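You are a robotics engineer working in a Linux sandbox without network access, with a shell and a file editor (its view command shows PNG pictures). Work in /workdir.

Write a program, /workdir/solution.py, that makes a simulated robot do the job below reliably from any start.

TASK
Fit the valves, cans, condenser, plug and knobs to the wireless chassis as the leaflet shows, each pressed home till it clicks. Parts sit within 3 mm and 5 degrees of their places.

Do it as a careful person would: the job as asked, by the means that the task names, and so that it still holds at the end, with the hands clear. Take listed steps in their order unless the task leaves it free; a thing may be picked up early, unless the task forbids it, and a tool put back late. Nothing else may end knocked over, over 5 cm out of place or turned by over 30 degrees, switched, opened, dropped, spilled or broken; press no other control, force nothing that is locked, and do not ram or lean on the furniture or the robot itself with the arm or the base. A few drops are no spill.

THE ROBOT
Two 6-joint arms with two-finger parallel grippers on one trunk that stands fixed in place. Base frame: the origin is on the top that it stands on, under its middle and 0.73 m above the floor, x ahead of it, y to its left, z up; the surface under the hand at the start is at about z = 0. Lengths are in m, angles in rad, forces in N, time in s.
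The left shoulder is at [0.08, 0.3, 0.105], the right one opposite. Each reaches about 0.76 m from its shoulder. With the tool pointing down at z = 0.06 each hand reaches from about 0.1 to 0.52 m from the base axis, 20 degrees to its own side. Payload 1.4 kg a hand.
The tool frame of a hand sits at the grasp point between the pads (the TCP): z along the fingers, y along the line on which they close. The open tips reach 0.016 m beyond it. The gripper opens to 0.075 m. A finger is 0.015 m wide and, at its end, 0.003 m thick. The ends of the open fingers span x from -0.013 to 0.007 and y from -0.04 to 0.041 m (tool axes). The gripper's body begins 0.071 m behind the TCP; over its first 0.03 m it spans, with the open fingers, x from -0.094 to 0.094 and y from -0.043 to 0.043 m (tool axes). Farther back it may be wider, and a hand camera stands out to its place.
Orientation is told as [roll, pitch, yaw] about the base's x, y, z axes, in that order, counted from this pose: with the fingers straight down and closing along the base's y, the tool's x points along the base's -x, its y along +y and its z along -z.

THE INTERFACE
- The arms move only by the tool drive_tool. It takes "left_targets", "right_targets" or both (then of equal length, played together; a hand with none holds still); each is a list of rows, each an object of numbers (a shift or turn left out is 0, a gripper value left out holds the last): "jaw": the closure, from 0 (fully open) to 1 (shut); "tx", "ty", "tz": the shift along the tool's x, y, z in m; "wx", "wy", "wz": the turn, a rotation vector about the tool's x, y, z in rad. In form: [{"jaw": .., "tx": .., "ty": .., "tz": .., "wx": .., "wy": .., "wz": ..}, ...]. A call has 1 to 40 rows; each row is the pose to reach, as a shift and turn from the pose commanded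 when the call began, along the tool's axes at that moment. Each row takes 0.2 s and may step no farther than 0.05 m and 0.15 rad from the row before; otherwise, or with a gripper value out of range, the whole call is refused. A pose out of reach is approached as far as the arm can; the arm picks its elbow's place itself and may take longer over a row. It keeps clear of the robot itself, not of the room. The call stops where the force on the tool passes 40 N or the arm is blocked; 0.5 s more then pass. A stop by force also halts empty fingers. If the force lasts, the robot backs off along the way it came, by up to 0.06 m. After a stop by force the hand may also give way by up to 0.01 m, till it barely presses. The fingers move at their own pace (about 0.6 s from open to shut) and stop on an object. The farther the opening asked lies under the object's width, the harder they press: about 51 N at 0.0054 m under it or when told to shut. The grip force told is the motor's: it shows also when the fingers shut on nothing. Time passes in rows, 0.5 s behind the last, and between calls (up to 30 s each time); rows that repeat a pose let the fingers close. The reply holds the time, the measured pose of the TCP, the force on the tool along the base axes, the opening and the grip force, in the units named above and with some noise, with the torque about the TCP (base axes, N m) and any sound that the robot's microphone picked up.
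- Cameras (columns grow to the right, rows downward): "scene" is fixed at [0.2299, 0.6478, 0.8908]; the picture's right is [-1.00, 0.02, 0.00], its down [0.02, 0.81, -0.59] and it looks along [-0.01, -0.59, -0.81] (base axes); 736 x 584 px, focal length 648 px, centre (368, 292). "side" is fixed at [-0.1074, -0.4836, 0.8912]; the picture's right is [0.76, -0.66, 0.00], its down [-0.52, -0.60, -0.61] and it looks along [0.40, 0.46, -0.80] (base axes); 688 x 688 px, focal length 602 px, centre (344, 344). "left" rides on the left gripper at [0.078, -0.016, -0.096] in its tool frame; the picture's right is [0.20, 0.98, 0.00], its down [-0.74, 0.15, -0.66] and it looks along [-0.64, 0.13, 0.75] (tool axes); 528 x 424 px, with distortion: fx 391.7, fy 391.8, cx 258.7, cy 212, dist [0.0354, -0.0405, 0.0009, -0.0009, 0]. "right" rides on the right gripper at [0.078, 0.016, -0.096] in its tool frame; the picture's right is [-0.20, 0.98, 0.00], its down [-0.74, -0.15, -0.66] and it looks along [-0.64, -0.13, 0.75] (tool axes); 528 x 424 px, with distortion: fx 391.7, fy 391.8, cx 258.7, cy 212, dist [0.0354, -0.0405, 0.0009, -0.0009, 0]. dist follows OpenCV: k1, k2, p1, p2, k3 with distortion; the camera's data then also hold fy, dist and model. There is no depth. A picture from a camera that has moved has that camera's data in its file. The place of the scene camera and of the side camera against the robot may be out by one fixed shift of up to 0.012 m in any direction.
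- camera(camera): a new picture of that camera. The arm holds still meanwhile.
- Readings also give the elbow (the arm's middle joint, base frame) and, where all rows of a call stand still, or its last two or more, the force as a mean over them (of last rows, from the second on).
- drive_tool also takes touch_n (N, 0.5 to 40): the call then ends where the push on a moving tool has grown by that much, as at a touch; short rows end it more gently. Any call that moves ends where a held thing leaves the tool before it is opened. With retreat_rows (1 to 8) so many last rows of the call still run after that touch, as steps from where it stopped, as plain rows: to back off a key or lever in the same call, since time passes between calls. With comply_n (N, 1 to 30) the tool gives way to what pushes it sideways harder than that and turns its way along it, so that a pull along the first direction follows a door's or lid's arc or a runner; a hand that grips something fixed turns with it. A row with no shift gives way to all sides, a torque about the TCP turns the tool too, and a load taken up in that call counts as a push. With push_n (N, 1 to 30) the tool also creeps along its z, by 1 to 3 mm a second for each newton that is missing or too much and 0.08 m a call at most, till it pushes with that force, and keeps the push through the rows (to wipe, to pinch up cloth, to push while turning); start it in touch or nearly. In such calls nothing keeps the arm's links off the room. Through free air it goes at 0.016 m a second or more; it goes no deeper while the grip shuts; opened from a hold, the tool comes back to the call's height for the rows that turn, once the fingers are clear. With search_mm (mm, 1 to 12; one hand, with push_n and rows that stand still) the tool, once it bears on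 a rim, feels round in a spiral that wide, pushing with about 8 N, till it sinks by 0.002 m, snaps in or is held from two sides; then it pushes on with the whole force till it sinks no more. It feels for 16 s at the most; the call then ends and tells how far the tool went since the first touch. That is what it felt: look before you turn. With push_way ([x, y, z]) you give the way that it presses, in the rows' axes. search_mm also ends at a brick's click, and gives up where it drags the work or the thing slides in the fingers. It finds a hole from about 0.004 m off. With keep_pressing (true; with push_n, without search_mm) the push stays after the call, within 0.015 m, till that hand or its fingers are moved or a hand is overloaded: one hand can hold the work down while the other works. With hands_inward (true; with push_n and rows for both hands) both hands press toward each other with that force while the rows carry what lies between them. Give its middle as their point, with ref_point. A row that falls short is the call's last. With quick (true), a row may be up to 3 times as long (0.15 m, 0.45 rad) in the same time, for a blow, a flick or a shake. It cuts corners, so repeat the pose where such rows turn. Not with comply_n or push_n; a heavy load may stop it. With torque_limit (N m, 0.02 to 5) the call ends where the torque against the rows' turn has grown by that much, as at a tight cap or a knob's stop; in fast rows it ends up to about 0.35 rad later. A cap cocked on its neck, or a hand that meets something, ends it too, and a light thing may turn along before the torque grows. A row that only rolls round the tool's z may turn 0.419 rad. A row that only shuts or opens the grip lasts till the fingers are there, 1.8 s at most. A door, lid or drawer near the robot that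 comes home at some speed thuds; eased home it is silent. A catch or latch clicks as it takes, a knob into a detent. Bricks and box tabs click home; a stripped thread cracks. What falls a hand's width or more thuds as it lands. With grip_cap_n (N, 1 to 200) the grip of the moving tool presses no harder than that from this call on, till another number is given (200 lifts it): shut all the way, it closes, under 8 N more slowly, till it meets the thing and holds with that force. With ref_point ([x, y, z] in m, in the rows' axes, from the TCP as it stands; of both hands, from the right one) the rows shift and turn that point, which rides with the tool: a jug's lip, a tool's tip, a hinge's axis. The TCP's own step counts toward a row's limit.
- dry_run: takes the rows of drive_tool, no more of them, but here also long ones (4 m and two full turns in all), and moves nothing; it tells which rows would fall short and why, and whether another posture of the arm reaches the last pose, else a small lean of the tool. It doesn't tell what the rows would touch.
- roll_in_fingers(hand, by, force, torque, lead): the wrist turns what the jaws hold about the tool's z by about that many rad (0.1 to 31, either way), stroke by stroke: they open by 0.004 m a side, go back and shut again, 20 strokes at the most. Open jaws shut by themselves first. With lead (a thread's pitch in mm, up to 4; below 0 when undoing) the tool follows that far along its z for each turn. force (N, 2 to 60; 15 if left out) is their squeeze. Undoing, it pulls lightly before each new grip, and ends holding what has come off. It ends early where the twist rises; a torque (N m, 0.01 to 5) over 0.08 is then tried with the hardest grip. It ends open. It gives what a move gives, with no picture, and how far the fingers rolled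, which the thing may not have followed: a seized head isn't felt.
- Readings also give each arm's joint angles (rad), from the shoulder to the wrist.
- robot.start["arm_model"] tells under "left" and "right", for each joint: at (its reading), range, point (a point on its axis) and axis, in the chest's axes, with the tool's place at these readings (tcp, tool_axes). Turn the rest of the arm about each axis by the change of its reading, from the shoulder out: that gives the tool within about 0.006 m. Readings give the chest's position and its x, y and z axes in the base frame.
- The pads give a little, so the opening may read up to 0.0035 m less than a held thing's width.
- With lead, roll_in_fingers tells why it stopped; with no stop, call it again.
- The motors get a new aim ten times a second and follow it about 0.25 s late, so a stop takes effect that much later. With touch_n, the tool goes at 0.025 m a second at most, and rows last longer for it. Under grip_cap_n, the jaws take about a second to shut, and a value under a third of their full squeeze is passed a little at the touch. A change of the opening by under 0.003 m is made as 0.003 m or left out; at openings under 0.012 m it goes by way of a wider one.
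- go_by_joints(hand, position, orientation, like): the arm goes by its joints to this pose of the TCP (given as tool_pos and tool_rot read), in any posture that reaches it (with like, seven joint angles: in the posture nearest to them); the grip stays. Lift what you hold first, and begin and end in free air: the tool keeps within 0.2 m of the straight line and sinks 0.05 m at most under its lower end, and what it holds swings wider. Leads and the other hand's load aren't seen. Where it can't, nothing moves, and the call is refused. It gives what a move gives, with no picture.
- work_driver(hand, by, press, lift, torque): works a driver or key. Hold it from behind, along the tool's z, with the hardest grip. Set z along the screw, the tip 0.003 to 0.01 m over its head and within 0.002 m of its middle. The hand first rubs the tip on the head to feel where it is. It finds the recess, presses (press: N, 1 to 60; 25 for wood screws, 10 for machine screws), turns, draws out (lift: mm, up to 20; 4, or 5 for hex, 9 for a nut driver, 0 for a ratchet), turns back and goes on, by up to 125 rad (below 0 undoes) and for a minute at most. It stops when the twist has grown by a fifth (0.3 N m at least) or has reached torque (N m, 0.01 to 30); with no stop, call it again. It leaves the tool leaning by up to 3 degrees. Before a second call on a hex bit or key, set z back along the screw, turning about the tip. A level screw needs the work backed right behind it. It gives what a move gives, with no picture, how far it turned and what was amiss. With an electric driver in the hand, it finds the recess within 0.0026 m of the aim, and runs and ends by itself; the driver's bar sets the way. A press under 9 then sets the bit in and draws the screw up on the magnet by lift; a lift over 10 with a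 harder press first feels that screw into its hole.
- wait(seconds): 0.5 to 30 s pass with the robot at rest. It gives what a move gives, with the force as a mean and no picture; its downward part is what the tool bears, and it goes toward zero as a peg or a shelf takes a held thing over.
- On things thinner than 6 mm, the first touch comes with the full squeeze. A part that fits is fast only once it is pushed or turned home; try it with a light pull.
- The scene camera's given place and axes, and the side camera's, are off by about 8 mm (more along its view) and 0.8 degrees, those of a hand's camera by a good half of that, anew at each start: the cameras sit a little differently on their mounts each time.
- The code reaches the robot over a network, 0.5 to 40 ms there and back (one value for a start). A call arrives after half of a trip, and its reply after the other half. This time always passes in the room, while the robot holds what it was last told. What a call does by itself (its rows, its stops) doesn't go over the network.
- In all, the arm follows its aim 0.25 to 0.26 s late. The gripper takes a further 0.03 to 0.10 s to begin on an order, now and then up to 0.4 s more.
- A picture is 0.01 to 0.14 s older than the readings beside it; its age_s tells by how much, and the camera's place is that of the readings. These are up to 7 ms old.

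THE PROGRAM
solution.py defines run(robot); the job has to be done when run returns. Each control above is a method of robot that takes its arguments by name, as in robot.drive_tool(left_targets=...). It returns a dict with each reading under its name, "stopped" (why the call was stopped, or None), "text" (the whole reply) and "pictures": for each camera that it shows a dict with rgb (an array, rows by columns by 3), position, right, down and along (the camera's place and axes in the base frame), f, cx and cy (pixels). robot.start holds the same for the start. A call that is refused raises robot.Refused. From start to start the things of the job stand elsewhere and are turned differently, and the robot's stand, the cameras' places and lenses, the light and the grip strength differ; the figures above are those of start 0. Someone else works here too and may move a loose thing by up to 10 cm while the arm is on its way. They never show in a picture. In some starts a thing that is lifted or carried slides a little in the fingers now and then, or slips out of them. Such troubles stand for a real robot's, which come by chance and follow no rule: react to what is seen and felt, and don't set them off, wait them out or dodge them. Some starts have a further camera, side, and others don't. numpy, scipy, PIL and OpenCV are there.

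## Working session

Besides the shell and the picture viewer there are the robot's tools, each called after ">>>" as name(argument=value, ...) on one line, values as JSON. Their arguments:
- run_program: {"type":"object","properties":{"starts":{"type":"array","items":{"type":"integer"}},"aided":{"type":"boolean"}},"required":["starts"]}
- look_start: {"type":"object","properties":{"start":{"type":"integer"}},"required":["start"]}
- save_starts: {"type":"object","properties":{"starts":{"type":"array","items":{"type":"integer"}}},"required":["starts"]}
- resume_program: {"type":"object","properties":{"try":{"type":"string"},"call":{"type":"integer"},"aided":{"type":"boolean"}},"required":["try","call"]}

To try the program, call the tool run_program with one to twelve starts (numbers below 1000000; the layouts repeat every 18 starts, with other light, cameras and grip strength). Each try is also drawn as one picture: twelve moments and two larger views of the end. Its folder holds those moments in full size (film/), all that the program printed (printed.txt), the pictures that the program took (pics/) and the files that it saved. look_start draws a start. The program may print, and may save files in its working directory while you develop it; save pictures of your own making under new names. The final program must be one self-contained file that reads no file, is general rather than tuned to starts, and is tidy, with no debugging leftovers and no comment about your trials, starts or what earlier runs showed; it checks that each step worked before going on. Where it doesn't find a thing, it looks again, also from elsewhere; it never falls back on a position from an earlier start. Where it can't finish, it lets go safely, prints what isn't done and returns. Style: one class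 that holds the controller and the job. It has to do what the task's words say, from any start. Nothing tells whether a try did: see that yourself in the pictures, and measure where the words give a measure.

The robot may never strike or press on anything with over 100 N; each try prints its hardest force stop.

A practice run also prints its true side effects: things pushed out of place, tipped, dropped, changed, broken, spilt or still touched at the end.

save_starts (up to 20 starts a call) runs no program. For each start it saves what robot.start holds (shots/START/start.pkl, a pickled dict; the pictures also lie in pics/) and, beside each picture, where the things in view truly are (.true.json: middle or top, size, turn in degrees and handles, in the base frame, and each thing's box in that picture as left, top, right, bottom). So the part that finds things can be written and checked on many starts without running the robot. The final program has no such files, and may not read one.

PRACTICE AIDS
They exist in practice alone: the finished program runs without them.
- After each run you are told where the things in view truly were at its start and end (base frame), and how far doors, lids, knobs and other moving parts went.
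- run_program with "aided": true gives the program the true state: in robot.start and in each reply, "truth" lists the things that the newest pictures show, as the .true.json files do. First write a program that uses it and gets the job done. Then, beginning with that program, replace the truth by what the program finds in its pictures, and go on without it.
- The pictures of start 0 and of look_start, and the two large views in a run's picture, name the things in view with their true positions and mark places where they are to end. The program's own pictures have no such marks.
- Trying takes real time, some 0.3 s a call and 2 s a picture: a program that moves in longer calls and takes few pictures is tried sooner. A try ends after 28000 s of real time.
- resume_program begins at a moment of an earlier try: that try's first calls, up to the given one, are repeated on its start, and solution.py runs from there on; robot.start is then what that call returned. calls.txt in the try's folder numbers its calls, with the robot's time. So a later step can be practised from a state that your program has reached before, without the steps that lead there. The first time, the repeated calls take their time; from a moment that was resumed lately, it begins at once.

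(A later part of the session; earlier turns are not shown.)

```bash
cd /workdir && cat src/b_vision.py src/b_wfind.py src/b_xgrips.py
```

```text
# ---- Pictures. A thing is a shape at a pose; a view is a picture with its camera ----

COARSE = 3   # colours and depths are kept for squares of so many pixels


def straighten(picture):
    """The lens and the undistorted picture, as square roots so that edges in shade count too."""
    lens = np.array([[picture["f"], 0, picture["cx"]], [0, picture["fy"], picture["cy"]], [0, 0, 1]])
    maps = cv2.initUndistortRectifyMap(lens, np.array(picture["dist"]), None, lens, picture["rgb"].shape[1::-1],
                                       cv2.CV_32FC1)
    tone = np.sqrt(picture["rgb"].astype(np.float32) / 255 + 0.01)
    tone = cv2.remap(tone, *maps, cv2.INTER_LINEAR, borderMode=cv2.BORDER_REPLICATE)
    return lens, cv2.GaussianBlur(tone, (0, 0), 0.5)


def project(view, points):
    local = (points - view.camera[:3, 3]) @ view.camera[:3, :3]
    return local[..., :2] / np.maximum(local[..., 2:], 0.01) * view.lens.diagonal()[:2] + view.lens[:2, 2]


def rays_of(view, rows, columns):
    """The rays through coarse pixels, each as long as it takes to get a metre deeper."""
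    pixels = COARSE * np.c_[columns, rows] + (COARSE - 1) / 2
    return np.c_[(pixels - view.lens[:2, 2]) / view.lens.diagonal()[:2], np.ones(len(rows))] @ view.camera[:3, :3].T


def solids_of(pieces, pose):
    """Each piece as its faces and a ball round it, in the base's frame."""
    back = inverse(pose)
    return [(each.faces @ back, pose[:3, :3] @ each.centre + pose[:3, 3], norm(each.half)) for each in pieces]


def solids_in(things):
    return [solid for thing in things for solid in solids_of(thing.shape.pieces, thing.pose)]


def ball_solids(balls):
    ways = unit(np.array([way for way in itertools.product((-1, 0, 1), repeat=3) if any(way)], float))
    return [(np.c_[ways, -ways @ ball[:3] - ball[3]], ball[:3], 1.15 * ball[3]) for ball in balls]


def in_front_of(thing, view, solids):
    """The solids that may hide some of a thing."""
    eye = view.camera[:3, 3]
    offsets = np.array([place(thing.pose, thing.shape.bounds.centre)[0]] + [centre for _, centre, _ in solids]) - eye
    radii, ranges = np.array([norm(thing.shape.bounds.half) + 0.015] + [radius for *_, radius in solids]), norm(offsets)
    spans = np.where(radii < ranges, np.arcsin(np.minimum(radii / ranges, 1)), np.pi)
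    apart = np.arccos(np.clip(unit(offsets) @ unit(offsets[0]), -1, 1))
    near = (apart < spans + spans[0]) & (ranges - radii < ranges[0] + radii[0])
    return [solids[k] for k in np.flatnonzero(near[1:])]


def first_hit(eye, rays, solids):
    """After how many of its own lengths each ray first meets a solid, and which one."""
    reach, which, ways = np.full(len(rays), np.inf), np.full(len(rays), -1), unit(rays)
    for index, (faces, centre, radius) in enumerate(solids):
        offset = centre - eye
        tangent = offset @ offset - radius ** 2
        near = np.flatnonzero(ways @ offset > (np.sqrt(tangent) if tangent > 0 else -1))
        if len(near):
            slope = rays[near] @ faces[:, :3].T + 1e-12
            crossing = -(faces[:, :3] @ eye + faces[:, 3] + 0.0004) / slope
            enter = np.where(slope < 0, crossing, 0).max(1)
            hit = (enter < np.where(slope > 0, crossing, np.inf).min(1)) & (enter < reach[near])
            reach[near[hit]], which[near[hit]] = enter[hit], index
    return reach, which


def shows(view, points):
    """Whether points lie in the picture and before any of the robot."""
    pixels, depths = project(view, points), (points - view.camera[:3, 3]) @ view.camera[:3, 2]
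    column, row = np.moveaxis(np.int32(np.clip(pixels / COARSE, 0, np.subtract(view.depth.shape[::-1], 1))), -1, 0)
    inside = ((pixels > 4) & (pixels < np.subtract(view.tone.shape[1::-1], 4))).all(-1)
    return inside & (depths > 0.02) & (depths < view.depth[row, column])


def outline(view, shape, pose, solids=(), spacing=3.0):
    """The points of a thing's outlines and edges that the view shows, their pixels and normals."""
    eye, ahead = view.camera[:3, 3], view.camera[:3, 2]
    points, ways = [place(pose, shape.edges[:, :3])], [shape.edges[:, 3:] @ pose[:3, :3].T]
    for each in shape.pieces:
        corners = place(pose, each.corners)
        if each.outlined and ((corners - eye) @ ahead).min() > 0.02:
            pixels = project(view, corners)
            start = cv2.convexHull(pixels.astype(np.float32), returnPoints=False)[:, 0]
            end = np.roll(start, -1)
            run = np.r_[0, np.cumsum(norm(pixels[end] - pixels[start]) + 1e-9)]
            at = np.arange(0.5, run[-1], spacing)
            side = np.searchsorted(run, at) - 1
            ways.append(corners[end[side]] - corners[start[side]])
            points.append(corners[start[side]] + ways[-1] * ((at - run[side]) / np.diff(run)[side])[:, None])
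    points, ways = np.vstack(points), unit(np.vstack(ways))
    shown = shows(view, points)
    shown[shown] = first_hit(eye, points[shown] - eye, [*solids, *solids_of(shape.pieces, pose)])[0] >= 1
    points, ways = points[shown], ways[shown]
    pixels = project(view, points)
    return points, pixels, unit(project(view, points + 1e-4 * ways) - pixels)[:, ::-1] * (1, -1)


def edges_across(view, pixels, normals, reach):
    """The offsets and strengths of the picture's edges along each normal."""
    steps, colours = np.arange(-reach - 1, reach + 1.01, 0.5), 0
    for aside in (-1.2, 0, 1.2):
        line = (pixels + aside * normals[:, ::-1] * (1, -1))[:, None] + steps[:, None] * normals[:, None]
        colours = colours + cv2.remap(view.tone, line.astype(np.float32), None, cv2.INTER_LINEAR,
                                      borderMode=cv2.BORDER_REPLICATE)
    change = norm(colours[:, 3:] - colours[:, :-3]) / 4.5
    before, here, after = change[:, :-2], change[:, 1:-1], change[:, 2:]
    peak = (here > before) & (here >= after) & (here > 0.006)
    offsets = steps[1:-4] + 0.75 + 0.25 * (before - after) / np.minimum(before - 2 * here + after, -1e-9)
    strengths = peak * here ** 2 / (here ** 2 + 0.02 ** 2)
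    best = np.argsort(-strengths, axis=1)[:, :max(4, int(reach))]
    return np.take_along_axis(offsets * peak, best, 1), np.take_along_axis(strengths, best, 1)


def fit(views, thing, pivot, spread, blurs=(5, 3, 2, 1.5), play=(0.0007, 0.003), others=()):
    """Moves a thing till its outlines lie on the pictures' edges.

    It shifts along and turns about the pivot's axes, as far as the spread makes likely. Each view
    may disagree with the rest by some play. The match is the share of the outline that was found.
    """
    back, slack = inverse(pivot), np.diag(np.repeat(play, 3) ** 2)
    prior, move, own = np.diag(1 / np.array(spread, float) ** 2), np.zeros(6), np.zeros((len(views), 6))
    solids = solids_in(others)
    blockers = [in_front_of(thing, view, solids) for view in views]
    for blur in blurs:
        traces = []
        for view, solids, at in zip(views, blockers, own):
            points, pixels, normals = outline(view, thing.shape, pivot @ from_vector(at) @ back @ thing.pose, solids)
            if len(points) < 8:
                points, pixels, normals = np.zeros((1, 3)), np.full((1, 2), -99.0), np.zeros((1, 2))
            local = place(inverse(view.camera), points)
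            pull = np.c_[normals, -(normals * local[:, :2]).sum(1) / local[:, 2]] * view.lens[0, 0] / local[:, 2:]
            pull = pull @ view.camera[:3, :3].T @ pivot[:3, :3]
            slopes = np.c_[pull, np.cross(place(back, points) - at[:3], pull)]
            offsets, strengths = edges_across(view, pixels, normals, 3 * blur)
            traces.append((slopes, offsets + (slopes @ at)[:, None], strengths))
        for _ in range(6):
            sums, found = [], []
            for (slopes, offsets, strengths), at in zip(traces, own):
                weights = strengths * np.exp(-0.5 * ((offsets - (slopes @ at)[:, None]) / blur) ** 2)
                total = weights.sum(1)
                found.append(total / (total + 0.25))
                weighted = slopes.T * found[-1] / (1 + blur ** 2)
                sums.append((weighted @ slopes, weighted @ ((weights * offsets).sum(1) / (total + 1e-12))))
            damped = [np.linalg.solve(np.eye(6) + matrix @ slack, np.c_[matrix, vector]) for matrix, vector in sums]
            move = np.linalg.solve(prior + sum(damped)[:, :6], sum(damped)[:, 6])
            own = np.array([move + slack @ (both[:, 6] - both[:, :6] @ move) for both in damped])
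    found = np.concatenate(found)
    return Record(shape=thing.shape, pose=pivot @ from_vector(move) @ back @ thing.pose, match=found.mean() / 0.8,
                  count=len(found), information=sum(damped)[:, :6])


def edge_ways(tone, blur):
    """The way that edges run at each pixel, as cosine and sine of twice their normal's angle."""
    across, down = cv2.Sobel(tone, -1, 1, 0) / 8, cv2.Sobel(tone, -1, 0, 1) / 8
    xx, xy, yy = (across * across).sum(2), (across * down).sum(2), (down * down).sum(2)
    return cv2.GaussianBlur(np.dstack([xx - yy, 2 * xy]) / (xx + yy + 0.015 ** 2)[..., None], (0, 0), blur)


def slide_onto(view, thing, reach):
    """A thing's pose, swung about the camera till its outlines lie about on the picture's edges."""
    _, pixels, normals = outline(view, thing.shape, thing.pose, spacing=6)
    margin = reach + 40
    ways, centre, best = np.pad(edge_ways(view.tone, 2), ((margin, margin),) * 2 + ((0, 0),)), view.lens[:2, 2], None
    for roll in np.radians(np.arange(-6, 7, 2)) * reach / 50:
        rolled = turn("z", roll)[:2, :2]
        spots = np.round((pixels - centre) @ rolled.T + centre).astype(int) + margin
        score = np.zeros((reach + 1, reach + 1), np.float32)
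        for (x, y), (u, v) in zip(spots, normals @ rolled.T):
            score += ways[y - reach:y + reach + 1:2, x - reach:x + reach + 1:2] @ np.float32([u * u - v * v, 2 * u * v])
        if best is None or score.max() > best[0]:
            row, column = np.unravel_index(score.argmax(), score.shape)
            best = score.max(), roll, np.array([2 * row - reach, reach - 2 * column]) / view.lens[0, 0]
    return view.camera @ from_vector(np.r_[0, 0, 0, -best[2], 0]) @ turn("z", best[1]) @ inverse(view.camera) @ thing.pose


# ---- Colours, and a grid of cells over the table that gathers what the views show ----

CASTS = np.stack(grid(np.arange(-0.05, 0.111, 0.005), np.arange(-0.125, 0.036, 0.005), [0]), -1)
CELL, CELLS, FIRST_CELL = 0.006, (100, 220, 17), np.array([0.075, -0.64, 0.002])

# Where to look, and the bounds of x, y and heading within which each fixture is sought.
MIDDLE_SPOTS = np.stack(grid([0.25, 0.31, 0.37], [-0.04, 0.03, 0.1], [0.04]), -1)
DECK_SPOTS = np.stack(grid(np.linspace(-0.13, 0.13, 6), np.linspace(-0.07, 0.07, 3), [0.045]), -1)
LEAFLET_SPOTS = np.stack(grid([0.5, 0.6], np.linspace(-0.2, 0.3, 6), [0.05, 0.2]), -1)
TABLE_SPOTS = np.stack(grid(np.arange(0.1, 0.6, 0.04), np.arange(-0.5, 0.51, 0.04), [0.02]), -1)
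BOUNDS = {"chassis": ((0.15, 0.48), (-0.22, 0.25), (-np.pi, np.pi)), "leaflet": ((0.4, 0.6), (-0.2, 0.25), (-2.1, -1.05)),
          "valve board": ((0.2, 0.48), (0.1, 0.5), (-np.pi, np.pi)), "knob board": ((0.2, 0.48), (-0.5, -0.05), (-np.pi, np.pi))}


def shade_of(tone):
    return np.log(np.stack([tone[..., 0] / tone[..., 1], tone[..., 2] / tone[..., 1], tone.mean(-1)], -1))


def colour_odds(shades):
    """The log likelihood of each colour."""
    table = np.float32(list(COLOURS.values()))
    cos, sin = unit(table[:, :2] + np.float32([0.03, -0.04])).T
    red, blue, light = (shades[..., k, None] - table[:, k] for k in range(3))
    stray = ((red * cos + blue * sin) / table[:, 3]) ** 2 + ((blue * cos - red * sin) / table[:, 4]) ** 2
    return -5 * np.log1p((stray + (light / table[:, 5]) ** 2) / 7) - np.log(table[:, 3:].prod(1))


def likeness_of(shades):
    """How like each colour these shades are, from 0 to 1."""
    odds = colour_odds(np.float32(shades))
    return np.float16(np.minimum(1.3 * np.exp(0.5 * (odds - odds.max(-1, keepdims=True))), 1))


def cast_rays(view, rows, columns, things):
    """How deep each coarse pixel's ray runs, the colour that it should end on, and which thing has that.

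    Where the robot is in the way, the depth is nought.
    """
    owners = [(each.colour, index) for index, thing in enumerate(things) for each in thing.shape.pieces]
    depth, which = first_hit(view.camera[:3, 3], rays_of(view, rows, columns), solids_in(things))
    return np.where(view.depth[rows, columns] < depth, 0, depth), *np.array(owners + [(0, -1)])[which].T


def gather(views, things):
    """For each cell, how much more it looks like each colour than like what is known to lie behind it.

    In place of the table's colour it tells how well the known things show through the cell.
    """
    centres = np.float32(FIRST_CELL + CELL * np.stack(grid(*map(np.arange, CELLS)), -1))
    sums = np.zeros((len(centres), len(COLOURS) + 1), np.float32)
    for view in views:
        height, width = view.depth.shape
        depth, behind, _ = cast_rays(view, *grid(np.arange(height), np.arange(width)), things)
        likeness = np.float32(view.likeness).reshape(len(depth), -1)
        known = likeness[np.arange(len(behind)), behind, None]
        evidence = np.hstack([known, np.maximum(likeness[:, 1:] - known, 0), np.ones_like(known)])
        local = (centres - np.float32(view.camera[:3, 3])) @ np.float32(view.camera[:3, :3])
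        near = np.flatnonzero((local[:, 2] > 0.05) & (local[:, 2] < 0.5) & (np.abs(local[:, 0]) < 0.75 * local[:, 2]))
        local = local[near]
        column, row = np.floor((local[:, :2] / local[:, 2:] * view.lens.diagonal()[:2] + view.lens[:2, 2]) / COARSE).T
        pixel = np.clip(row * width + column, 0, len(depth) - 1).astype(int)
        seen = (column >= 0) & (column < width) & (row >= 0) & (row < height) & (local[:, 2] < depth[pixel])
        sums[near[seen]] += evidence[pixel[seen]] * np.minimum(0.3 / local[seen, 2:], 1) ** 2
    return Record(colours=(sums[:, :-1] / (sums[:, -1:] + 0.3)).reshape(*CELLS, -1), seen=sums[:, -1].reshape(CELLS))


def stances_of(shape):
    """Ways for a part to lie or stand, with its middle at the origin."""
    if shape.round:
        heading, tilt, spin = np.r_[circle_of(10), 0, 0], np.r_[np.full(10, 0.5), 0, 1], 0
    else:
        heading, spin = grid(circle_of(8), [0, 0.5])
        heading, tilt, spin = np.r_[heading, circle_of(8)], np.repeat([0.5, 0, 1], (16, 4, 4)), np.r_[spin, np.zeros(8)]
    return turn("z", heading) @ turn("y", np.pi * tilt) @ turn("z", np.pi * spin) @ shift(z=-shape.length / 2)


def probes_of(shape, random):
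    """Points just under a shape's skin, which should show its colours, and points round it, which should be open."""
    points = shape.bounds.centre + (shape.bounds.half + 0.02) * random.uniform(-1, 1, (40000, 3))
    gaps = np.array([gap_to(each, points) for each in shape.pieces])
    colours, gaps = np.array([each.colour for each in shape.pieces])[gaps.argmin(0)], gaps.min(0)
    odds, count = (np.abs(gaps + 0.0035) < 0.0035) * 1.0, int(70 + 900 * shape.bounds.half.max())
    odds /= np.sqrt(np.bincount(colours, odds)[colours] + 1)
    chosen = np.r_[random.choice(len(points), count, p=odds / odds.sum()),
                   random.choice(np.flatnonzero(np.abs(gaps - 0.015) < 0.005), count)]
    return points[chosen], colours[chosen]


def search(cells, shape, poses, spread, random, count, marks, openness):
    """The best poses that these grow into by the cells' colours, with the shape's marks at distinct places."""
    points, colours = probes_of(shape, random)
    padded, middle = np.pad(cells.colours, ((1, 1),) * 3 + ((0, 0),)).ravel(), shift(*shape.bounds.centre)
    strides, half = np.cumprod([len(COLOURS), CELLS[2] + 2, CELLS[1] + 2])[::-1], len(points) // 2

    def rate(trials):
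        index = np.int32((place(np.float32(trials), np.float32(points)) - np.float32(FIRST_CELL - 1.5 * CELL)) / CELL)
        index = np.clip(index, 0, np.int32(CELLS) + 1) @ np.int32(strides)
        found = padded[index + colours]
        return found[..., :half].mean(-1) * (1 + openness * padded[index[..., half:]].mean(-1)) - 0.7 * found[..., half:].mean(-1)

    def distinct(trials, ratings, most):
        order = np.argsort(-ratings)[:12000]
        spots, kept, free = place(trials[order], marks), [], np.ones(len(order), bool)
        while free.any() and len(kept) < most:
            kept.append(free.argmax())
            free &= norm(spots - spots[kept[-1]]).max(1) > max(0.015, 0.4 * shape.bounds.half.max())
        return trials[order[kept]]

    poses = distinct(poses, np.concatenate([rate(some) for some in np.array_split(poses, 10)]), 30 + 2 * count)
    for scale in (1, 1, 0.7, 0.7, 0.5, 0.3):
        steps = from_vector(random.normal(0, scale, (40 * len(poses), 6)) * spread).reshape(40, -1, 4, 4)
        steps[0] = np.eye(4)
        trials = origin_of(poses @ middle) @ steps @ inverse(origin_of(poses @ middle)) @ poses
        ratings = rate(trials)
        poses = trials[ratings.argmax(0), np.arange(len(poses))]
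    return distinct(poses, ratings.max(0), count)


def colour_match(views, thing, others):
    """How like their colours a thing's pieces look, and how well the known things show just round it."""
    inside, around = np.zeros((2, len(COLOURS))), np.array([0, 1.0])
    centre, half = thing.shape.bounds.centre, thing.shape.bounds.half
    for view in views:
        corners = project(view, place(thing.pose, centre + (half + 0.004) * CORNERS)) // COARSE
        low, high = np.int32(np.clip([corners.min(0), corners.max(0) + 1], 0, view.likeness.shape[1::-1]))
        if (high > low).all():
            rows, columns = grid(np.arange(low[1], high[1]), np.arange(low[0], high[0]))
            depth, colour, owner = cast_rays(view, rows, columns, [thing, *others])
            likeness, shown = view.likeness[rows, columns, colour], depth > 0
            own = shown & (owner == 0)
            inside += [np.bincount(colour[own], weights, len(COLOURS)) for weights in (likeness[own], None)]
            apart = cv2.distanceTransform(np.uint8(owner != 0).reshape((high - low)[::-1]), cv2.DIST_L2, 3).ravel()
            rim = shown & (apart > 1.5) & (apart < 4)
            around += likeness[rim].sum(dtype=float), rim.sum()
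    return (inside[0] / np.sqrt(inside[1] + 1)).sum() / (np.sqrt(inside[1]).sum() + 1e-9), around[0] / around[1]


def dot_votes(view, pose, solids):
    """Above nought where a can's end shows its dark dot or lacks it as this pose says, else below nought."""
    eye, angles, votes = view.camera[:3, 3], circle_of(12), 0.0
    rings = np.r_[0.0015, 0.0085][:, None, None] * np.c_[np.cos(angles), np.sin(angles), 0 * angles]
    centres = np.stack(grid(*[np.linspace(-0.004, 0.004, 9)] * 2, [0]), -1)
    for height, outward in ((0, -1), (SHAPES["can"].length, 1)):
        end = pose @ shift(z=height)
        facing, points = outward * unit(eye - end[:3, 3]) @ end[:3, 2], place(end, 1.4 * rings[1])
        if facing > 0.3 and shows(view, points).all() and first_hit(eye, points - eye, solids)[0].min() > 1:
            pixels = np.float32(project(view, place(end, (centres[:, None, None] + rings).reshape(-1, 24, 3))))
            light = np.log(cv2.remap(view.tone, pixels, None, cv2.INTER_LINEAR, borderMode=cv2.BORDER_REPLICATE).mean(-1))
            contrast = (light[:, 12:].min(1) - light[:, :12].mean(1)).max()
            votes += outward * facing * np.clip(contrast / 0.08 - 1, -1, 1)
    return votes


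# ---- Grips. A grip is the tool's pose in the part's frame ----

SWEEP = 0.003        # the least that each finger stands off a part before it closes
APPROACH = 0.055     # the hand comes to a grip in a straight line from so far back
LIFT = 0.05
PASSING_COST, ASIDE_COST = 1.5, 6
TOUCH, PRESSES = 6, (12, 16, 19, 22, 25, 28, 31)   # N


def tightness(gap, wanted, least):
    """A cost that grows as a gap falls under what is wanted, and has no end under the least."""
    return np.where(gap < least, np.inf, np.maximum(1 - gap / wanted, 0) ** 2)


def batches(chosen):
    """The indices of the chosen ones, a thousand at a time."""
    indices = np.flatnonzero(chosen)
    return [indices[first:first + 1000] for first in range(0, len(indices), 1000)]


def judge_grips(shape, poses):
    """The opening of each grip, and a cost for how little of the part the pads hold."""
    heights = np.arange(0.5, shape.length / MM, 1.0)
    halves = MM * np.array([np.interp(heights, *np.transpose(side)[::-1]) for side in shape.sides])
    halves = halves[(np.abs(poses[:, 0, 1]) > 0.7) * (len(halves) - 1)]
    x, _, z = np.moveaxis(place(inverse(poses), MM * heights[:, None] * (0, 0, 1)), -1, 0)
    back, front, _ = finger_section(z)
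    inset = np.minimum(np.minimum(x - back, front - x), FINGER[-1, 0] - z)
    half = (halves * (inset > -0.002)).max(1)
    held = ((inset > 0.0015) & (x > -0.012) & (z > -0.018) & (halves > half[:, None] - 0.0005)).sum(1)
    palm = np.min([gap_to(each, place(inverse(poses), part_balls(shape)[:, :3])).min(-1) for each in PALM], 0)
    lengthwise = np.abs(poses[:, 2, 1]) > 0.7
    return (np.where(lengthwise, shape.length, 2 * half),
            np.where(lengthwise, 1.5, 2 * tightness(held * (half > 0), 18, 5)) + tightness(palm, 0.015, 0.006))


@functools.cache
def grips_of(name):
    """All sound grips of a part, but for its spin. Slant is the angle between tool and part, nought from the top."""
    shape = SHAPES[name]
    height, slant, depth, spin = grid(np.arange(0.002, shape.length, 0.003 if shape.length < 0.04 else 0.005),
                                      np.radians(np.arange(-180, 180, 10)), (0, -0.004, -0.008, -0.011),
                                      np.pi / 2 * np.arange(len(shape.sides)))
    poses = shift(z=height) @ turn("z", spin) @ DOWN @ turn("y", -slant) @ shift(z=depth)
    sound = np.isfinite(judge_grips(shape, poses)[1]) & ((np.abs(np.sin(slant)) > 0.4) | (depth == 0) | (shape.length < 0.04))
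    side, depth = grid((-1, 1), (0, -0.005, -0.01) if shape.round and shape.length < 0.065 else [])
    by_the_ends = shift(z=shape.length / 2) @ turn("x", side * np.pi / 2) @ shift(z=depth)
    return grip_table(shape, np.vstack([poses[sound], by_the_ends]))


def grip_table(shape, poses):
    widths, costs = judge_grips(shape, poses)
    slants = np.where(np.abs(poses[:, 2, 1]) > 0.7, np.pi, np.arctan2(-poses[:, 2, 0], -poses[:, 2, 2]))
    return Record(poses=poses, widths=widths, costs=costs, slants=slants)


def spins_of(shape, count):
    """Turns about a part's axis that leave it as it was."""
    return turn("z", circle_of(count if shape.round else 2))


def spread_out(grips, costs, count):
    """The cheapest grips that differ from each other."""
    marks, costs, chosen = place(grips.poses, np.array([(0, 0, 0), (0.02, 0, -0.03)])), costs.copy(), []
    while len(chosen) < count and np.isfinite(costs.min()):
        chosen.append(costs.argmin())
        apart = norm(marks - marks[chosen[-1]]).max(1)
        costs += np.where(apart < 0.003, np.inf, 0.5 * np.exp(-(apart / 0.012) ** 2))
    return np.array(chosen, int)


def gap_in_passing(giver, first, second, first_widths, second_widths):
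    """The least gap between two grippers with these poses in one frame."""
    gaps = []
    for hand, pose, own, other in ((giver, inverse(second) @ first, first_widths, second_widths),
                                   (OTHER[giver], inverse(first) @ second, second_widths, first_widths)):
        balls = [place_balls(pose, each) for each in (finger_balls(own, FINE_MARKS, SWEEP), palm_balls(hand)[::2])]
        gaps.append(gap_to_gripper(np.float32(np.concatenate(balls, -2)), np.float32(other), SWEEP))
    return np.minimum(*gaps)
```

```bash
cd /workdir && cat src/c_motion.py
```

```text
class Trouble(Exception):
    """A step didn't go as planned; the job looks round and tries again."""


class Assembler:
    """Drives both arms and does the job."""

    def __init__(self, robot):
        self.robot, self.random = robot, np.random.default_rng(0)
        self.arms = {hand: Record(
            joints=None, aim=None, aim_known=False, lag=np.zeros(6), friction=np.array([FRICTION, FRICTION]),
            mount=inverse(tool_reading(robot.start, hand)) @ camera_pose(robot.start["pictures"][hand]),
            errors=np.zeros(18), cast_odds=[], opening=FULL_OPENING, part=None, grip=None) for hand in SIDES}
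        self.stands = {hand: Record(shape=ARM_FOOT, pose=arm_base(hand)) for hand in SIDES}
        self.pole = Record(shape=CAMERA_POLE, pose=np.eye(4))
        self.fixtures = {name: Record(name=name, shape=shape, pose=None, hand=None) for name, shape in FIXTURES.items()}
        self.parts = [Record(name=step.name, shape=SHAPES[step.name], pose=None, last_seen=None, hand=None, votes=0.0, tried=[])
                      for step in STEPS]
        self.chassis, self.sightings, self.clutter, self.clicks = self.fixtures["chassis"], [], None, 0
        self.note(robot.start)

    # ---- Where the arms are. Errors: joint offsets, the camera's mount, the arm's stand ----

    def note(self, reply):
        self.reply = reply
        self.clicks += any(sound in str(reply.get("heard")) for sound in ("snap", "click"))
        for hand, arm in self.arms.items():
            arm.opening = reply[hand + "_opening"]
            self.note_pose(hand, tool_reading(reply, hand))

    def note_pose(self, hand, reading):
        arm, joints = self.arms[hand], solve_joints(inverse(arm_base(hand)) @ reading)[0]
        if arm.joints is not None:
            moved = joints - arm.joints
            arm.lag = np.clip(arm.lag - moved * (np.abs(moved) > 0.0015), -PLAY, PLAY)
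        arm.joints = joints
        if arm.part:
            arm.part.pose = self.tool(hand) @ inverse(arm.grip)

    def frames(self, hand, joints, errors=None):
        errors = self.arms[hand].errors if errors is None else errors
        base = arm_base(hand) @ from_vector(errors[12:])
        return [base @ frame for frame in arm_frames(joints + errors[:6])]

    def tool(self, hand):
        return self.frames(hand, self.arms[hand].joints + self.arms[hand].lag)[3]

    def camera(self, hand, joints, errors=None):
        errors = self.arms[hand].errors if errors is None else errors
        return self.frames(hand, joints, errors)[3] @ self.arms[hand].mount @ from_vector(errors[6:12])

    def joints_for(self, hand, tools):
        """The joints that put the tool there, and how far they stay from their limits."""
        errors = self.arms[hand].errors
        joints, margin = solve_joints(inverse(arm_base(hand) @ from_vector(errors[12:])) @ tools)
        joints = joints - errors[:6]
        return joints, np.minimum(margin, np.minimum(joints - JOINT_LOW, JOINT_HIGH - joints).min(-1))

    # ---- Room ----

    def things(self, but=()):
        return [thing for thing in [*self.fixtures.values(), *self.parts]
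                if thing.pose is not None and not thing.hand and not any(thing is other for other in but)]

    def gap_to_things(self, balls, things):
        """The least gap between each set of balls and the table or any of the things."""
        centres, radii = balls[..., :3].reshape(-1, 3), balls[..., 3].ravel()
        gaps = np.minimum(centres[:, 2] - radii, FAR)
        for thing in things:
            tall = place(thing.pose, thing.shape.bounds.centre + thing.shape.bounds.half * CORNERS)
            low, high = tall.min(0) - FAR - 0.04, tall.max(0) + FAR + 0.04
            near = np.flatnonzero((centres[:, 2] < high[2]) & (centres[:, 1] > low[1]) & (centres[:, 1] < high[1]))
            local = place(inverse(thing.pose), centres[near])
            close = gap_to(thing.shape.bounds, local) - radii[near] < gaps[near]
            near, local = near[close], local[close]
            for each in thing.shape.pieces if len(near) else ():
                gaps[near] = np.minimum(gaps[near], gap_to(each, local) - radii[near])
        return gaps.reshape(balls.shape[:-1]).min(-1)

    def hand_balls(self, hand, opening=None):
        """The gripper in the tool's frame; as it is now, with what it holds, if no opening is given."""
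        arm = self.arms[hand]
        balls = [finger_balls(arm.opening if opening is None else opening), palm_balls(hand)]
        if opening is None and arm.part:
            balls.append(place_balls(inverse(arm.grip), part_balls(arm.part.shape)))
        return np.vstack(balls)

    def arm_balls(self, hand, joints, hand_balls):
        return [place_balls(frame, balls) for frame, balls in zip(self.frames(hand, joints), LINK_BALLS + [hand_balls])]

    def own_room(self, hand, joints):
        """The gap between the gripper and the robot's body, less what the robot keeps free by itself."""
        upper, *_, gripper = self.arm_balls(hand, joints, self.hand_balls(hand, FULL_OPENING)[::2])
        gaps = [(gap_to(each, place(inverse(body.pose), gripper[..., :3])) - gripper[..., 3]).min(-1)
                for body in (self.stands[hand], self.pole) for each in body.shape.pieces]
        return np.min([gap_between(gripper, upper), *gaps], 0) - 0.012

    def room(self, hand, joints, hand_balls, things, other_joints=None):
        """The least gap that the arm leaves to the things, to itself and to the other arm, for each posture."""
        upper, fore, wrist, gripper = self.arm_balls(hand, joints, hand_balls)
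        moving = np.concatenate([upper[..., 4:, :], fore, wrist, gripper], -2)
        gap = self.gap_to_things(moving, things + [self.pole, self.stands[OTHER[hand]]])
        gap = np.min([gap, self.gap_to_things(gripper, [self.stands[hand]]), self.own_room(hand, joints)], 0)
        if other_joints is not None:
            other = np.vstack(self.arm_balls(OTHER[hand], other_joints, self.hand_balls(OTHER[hand])))
            middle = moving[..., :3].mean(-2)
            other = other[cdist(other[:, :3], middle.reshape(-1, 3)).min(1) < 0.45]
            if len(other):
                gap = np.minimum(gap, gap_between(moving, other))
        return gap

    def free_room(self, hand, joints):
        """The room for the arm as it is now. Till the table is surveyed, it keeps high and back."""
        balls = self.hand_balls(hand)
        gap = self.room(hand, joints, balls, self.things(), self.arms[OTHER[hand]].joints)
        x, y, z, radius = np.moveaxis(np.concatenate(self.arm_balls(hand, joints, balls)[1:], -2), -1, 0)
        if self.fixtures["leaflet"].pose is None:
            gap = np.minimum(gap, (0.87 * (0.44 - x) + 0.5 * z - radius).min(-1))
        return np.minimum(gap, self.gap_to_clutter(np.stack([x, y, z, radius], -1)))

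    def gap_to_clutter(self, balls):
        """The least gap between each set of balls and whatever else lies on the table."""
        if self.clutter is None:
            return (balls[..., 2] - balls[..., 3]).min(-1) - 0.1
        index = np.clip(np.round((balls[..., :3] - FIRST_CELL) / CELL), 0, np.subtract(CELLS, 1)).astype(int)
        outside = np.maximum(norm(balls[..., :3] - FIRST_CELL - CELL * index) - CELL, 0)
        gaps = self.clutter[tuple(np.moveaxis(index, -1, 0))]
        return (np.where(gaps > 0, np.hypot(gaps, outside), gaps + outside) - balls[..., 3]).min(-1)

    # ---- Moves ----

    def drive(self, hand, aims, opening=None, pace=1.0):
        """Leads the motors through these aims, in rows as short as they need to be."""
        arm, rows = self.arms[hand], []
        for start, end in zip([arm.aim, *aims], aims):
            tools = arm_frames(np.linspace(start, end, 9))[3]
            steps = to_vector(inverse(tools[:-1]) @ tools[1:])
            length = 8 * max(norm(steps[:, :3]).max() / 0.045, norm(steps[:, 3:]).max() / 0.135)
            rows += list(np.linspace(start, end, 2 + int(length / pace))[1:])
        jaw = {} if opening is None else {"jaw": float(np.clip(1 - opening / FULL_OPENING, 0, 1))}
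        for first in range(0, len(rows), 20):
            chunk = np.array(rows[first:first + 20])
            steps = to_vector(inverse(arm_frames(arm.aim)[3]) @ arm_frames(chunk)[3]).tolist()
            targets = [dict(zip(("tx", "ty", "tz", "wx", "wy", "wz"), step), **jaw) for step in steps]
            self.note(self.robot.drive_tool(**{hand + "_targets": targets}))
            arm.aim = chunk[-1]
            if self.reply["stopped"] or "out of reach" in self.reply["text"]:
                reason = self.reply["stopped"] or "a pose was out of reach"
                self.reset_aim(hand)
                raise Trouble(reason)
            if arm.part and arm.opening < 0.004:
                raise Trouble(f"the {arm.part.name} slipped out")

    def reset_aim(self, hand):
        """Rows count from the pose last commanded, which a stop leaves unknown; this commands a known one."""
        arm = self.arms[hand]
        arm.aim, arm.aim_known = arm.joints, False
        pose = arm_base(hand) @ arm_frames(arm.aim)[3]
        try:
            self.note(self.robot.go_by_joints(
                hand=hand, position=pose[:3, 3].tolist(), like=self.reply[hand + "_joint angles"],
                orientation=Rotation.from_matrix(pose[:3, :3] @ DOWN[:3, :3]).as_euler("xyz").tolist()))
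            arm.aim_known = not self.reply["stopped"]
        except self.robot.Refused:
            pass

    def route(self, hand, goal):
        """Postures that lead to the goal through free air, or None."""
        start = self.arms[hand].joints
        tight = self.free_room(hand, np.array([start, goal]))
        nodes, checked = np.array([start, goal]), {}
        for scatter in (0, 0.25, 0.5, 0.8):
            if scatter:
                ends = np.array([start, goal, (start + goal) / 2, rest_posture(hand)])
                extra = np.repeat(ends, 40, 0) + self.random.normal(0, scatter, (160, 6)) * (0.6, 0.6, 0.6, 1, 1, 1)
                extra = np.clip(extra, JOINT_LOW + 0.1, JOINT_HIGH - 0.08)
                extra = extra[solve_joints(arm_frames(extra)[3])[1] > 0.05]
                nodes = np.vstack([nodes, extra[self.free_room(hand, extra) > 1.5 * BERTH]])
            costs = cdist(nodes * JOINT_REACH, nodes * JOINT_REACH) + 0.02
            for (i, j), clear in checked.items():
                costs[i, j] *= clear
            for _ in range(120):
                before = dijkstra(costs, indices=0, return_predecessors=True)[1]
                if before[1] < 0:
                    break
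                chain = [1]
                while chain[0]:
                    chain.insert(0, before[chain[0]])
                for i, j in zip(chain, chain[1:]):
                    if (i, j) not in checked:
                        checked[i, j] = self.is_clear(hand, nodes[i], nodes[j], [start, goal], tight)
                    if not checked[i, j]:
                        costs[i, j] = 0
                        break
                else:
                    return nodes[chain[1:]]
        return None

    def is_clear(self, hand, start, end, ends, tight):
        """Whether a straight way keeps its berth; near ends that have less, it needs no more than they have."""
        way = np.linspace(start, end, 3 + int(np.abs(end - start) @ JOINT_REACH / 0.02))
        needed = np.minimum(tight, BERTH) - 0.002 + 0.1 * np.abs(way[:, None] - ends) @ JOINT_REACH
        return bool((self.free_room(hand, way) >= np.minimum(needed.min(1), BERTH)).all())

    def travel(self, hand, goal):
        route = self.route(hand, goal)
        if route is None:
            raise Trouble(f"no free way for the {hand} arm")
        self.follow(hand, route)

    def follow(self, hand, route):
        """Goes along a route, easing into each of its postures."""
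        arm, aims = self.arms[hand], []
        for start, end in zip([arm.joints, *route], route):
            lead = FRICTION * np.clip((end - start) / 0.02, -1, 1)
            last = max(0.0, 1 - 0.03 / (np.abs(end - start) @ JOINT_REACH + 1e-9))
            aims += [start + lead, start + last * (end - start) + lead, end + lead, end + lead]
        self.drive(hand, aims, pace=0.8)
        if not arm.aim_known:
            self.reset_aim(hand)

    def way_out(self, hand, tool, ways):
        """The nearest pose in free air that lies along one of these straight ways from a pose of the tool."""
        lengths = np.arange(0, 0.125, 0.01)
        tools = shift(*np.moveaxis(unit(np.array(ways))[:, None] * lengths[:, None], -1, 0)) @ tool
        joints, margin = self.joints_for(hand, tools)
        room = self.free_room(hand, joints)
        worth = np.minimum(room, BERTH + 0.004) + 2 * np.minimum.accumulate(np.minimum(room, BERTH), 1) - 0.01 * lengths
        worth[:, 1:][np.minimum.accumulate(margin[:, 1:], 1) < 0.03] = -np.inf
        return tools.reshape(-1, 4, 4)[worth.argmax()]

    def approach(self, hand, tool, ways):
        """Travels to free air near a pose, then comes in along one of these ways out."""
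        self.travel(hand, self.joints_for(hand, self.way_out(hand, tool, ways))[0])
        self.slide(hand, tool)

    def back_out(self, hand):
        """Draws the hand out into free air: at first upward if it holds a part, else backward."""
        back = -self.tool(hand)[:3, 2]
        for ways in ([UP if self.arms[hand].part else back], [UP, UP + back, back]):
            self.slide(hand, self.way_out(hand, self.tool(hand), ways))

    def park(self, hand):
        if np.abs(self.arms[hand].joints - rest_posture(hand)).max() > 0.06:
            self.travel(hand, rest_posture(hand))

    def press_lead(self, hand, joints, grips):
        """How far beyond these joints the motors must aim, for each newton that presses a part down on its foot."""
        tools = self.frames(hand, joints[..., None, :] + 1e-5 * np.eye(7, 6, -1))[3]
        heights = (tools @ inverse(grips)[..., None, :, :])[..., 2, 3]
        return (heights[..., :1] - heights[..., 1:]) / 1e-5 / STIFFNESS

    def nudge(self, hand, tool, force=0.0, learn=False):
        """One short move of each joint that is off, aimed beyond its goal by its play and friction."""
        arm, each = self.arms[hand], np.arange(6)
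        miss = self.joints_for(hand, tool)[0] - arm.joints - arm.lag
        off, way, side = np.abs(miss) > 0.0018, np.sign(miss), (miss > 0).astype(int)
        goal = arm.joints + arm.lag + miss + way * PLAY
        aim = np.where(off, goal + way * arm.friction[side, each], arm.joints + (arm.friction[1] - arm.friction[0]) / 2)
        if force:
            aim += force * self.press_lead(hand, arm.joints, arm.grip)
        self.drive(hand, [(arm.aim + aim) / 2, aim, aim], pace=0.4)
        if learn:
            short = 0.6 * off * np.clip(way * (goal - arm.joints), -0.008, 0.004)
            arm.friction[side, each] = np.clip(arm.friction[side, each] + short, 0.1 * FRICTION, 2.2 * FRICTION)

    def settle(self, hand, tool, within=0.001, tries=4, point=np.eye(4), learn=True):
        """Brings the tool to a near pose, till a point that rides with it is close enough."""
        for _ in range(tries):
            miss = to_vector(inverse(tool @ point) @ self.tool(hand) @ point)
            if norm(miss[:3]) < within and norm(miss[3:]) < 15 * within:
                return
            self.nudge(hand, tool, learn=learn)

    def slide(self, hand, tool, step=0.008):
        """Moves the tool along a straight line."""
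        arm, start = self.arms[hand], self.tool(hand)
        way = to_vector(inverse(start) @ tool)
        length = max(norm(way[:3]), 0.15 * norm(way[3:]))
        if length < 0.003:
            return
        joints, margin = self.joints_for(hand, start @ from_vector(np.linspace(0, 1, 2 + int(length / step))[:, None] * way))
        if margin[1:].min() < min(margin[0], 0) - 0.005:
            raise Trouble("a straight move leaves the arm's reach")
        rate = np.clip(np.diff(joints, axis=0) / 0.0007, -1, 1)
        lead = rate * (np.where(rate > 0, arm.friction[1], arm.friction[0]) + PLAY)
        aims = [joints[0] + lead[0], *(joints[1:] + lead), joints[-1] + lead[-1]]
        self.drive(hand, np.clip(aims, JOINT_LOW - 0.03, JOINT_HIGH + 0.03))

    def set_jaws(self, hand, opening):
        self.drive(hand, [self.arms[hand].aim] * 4, opening)
```

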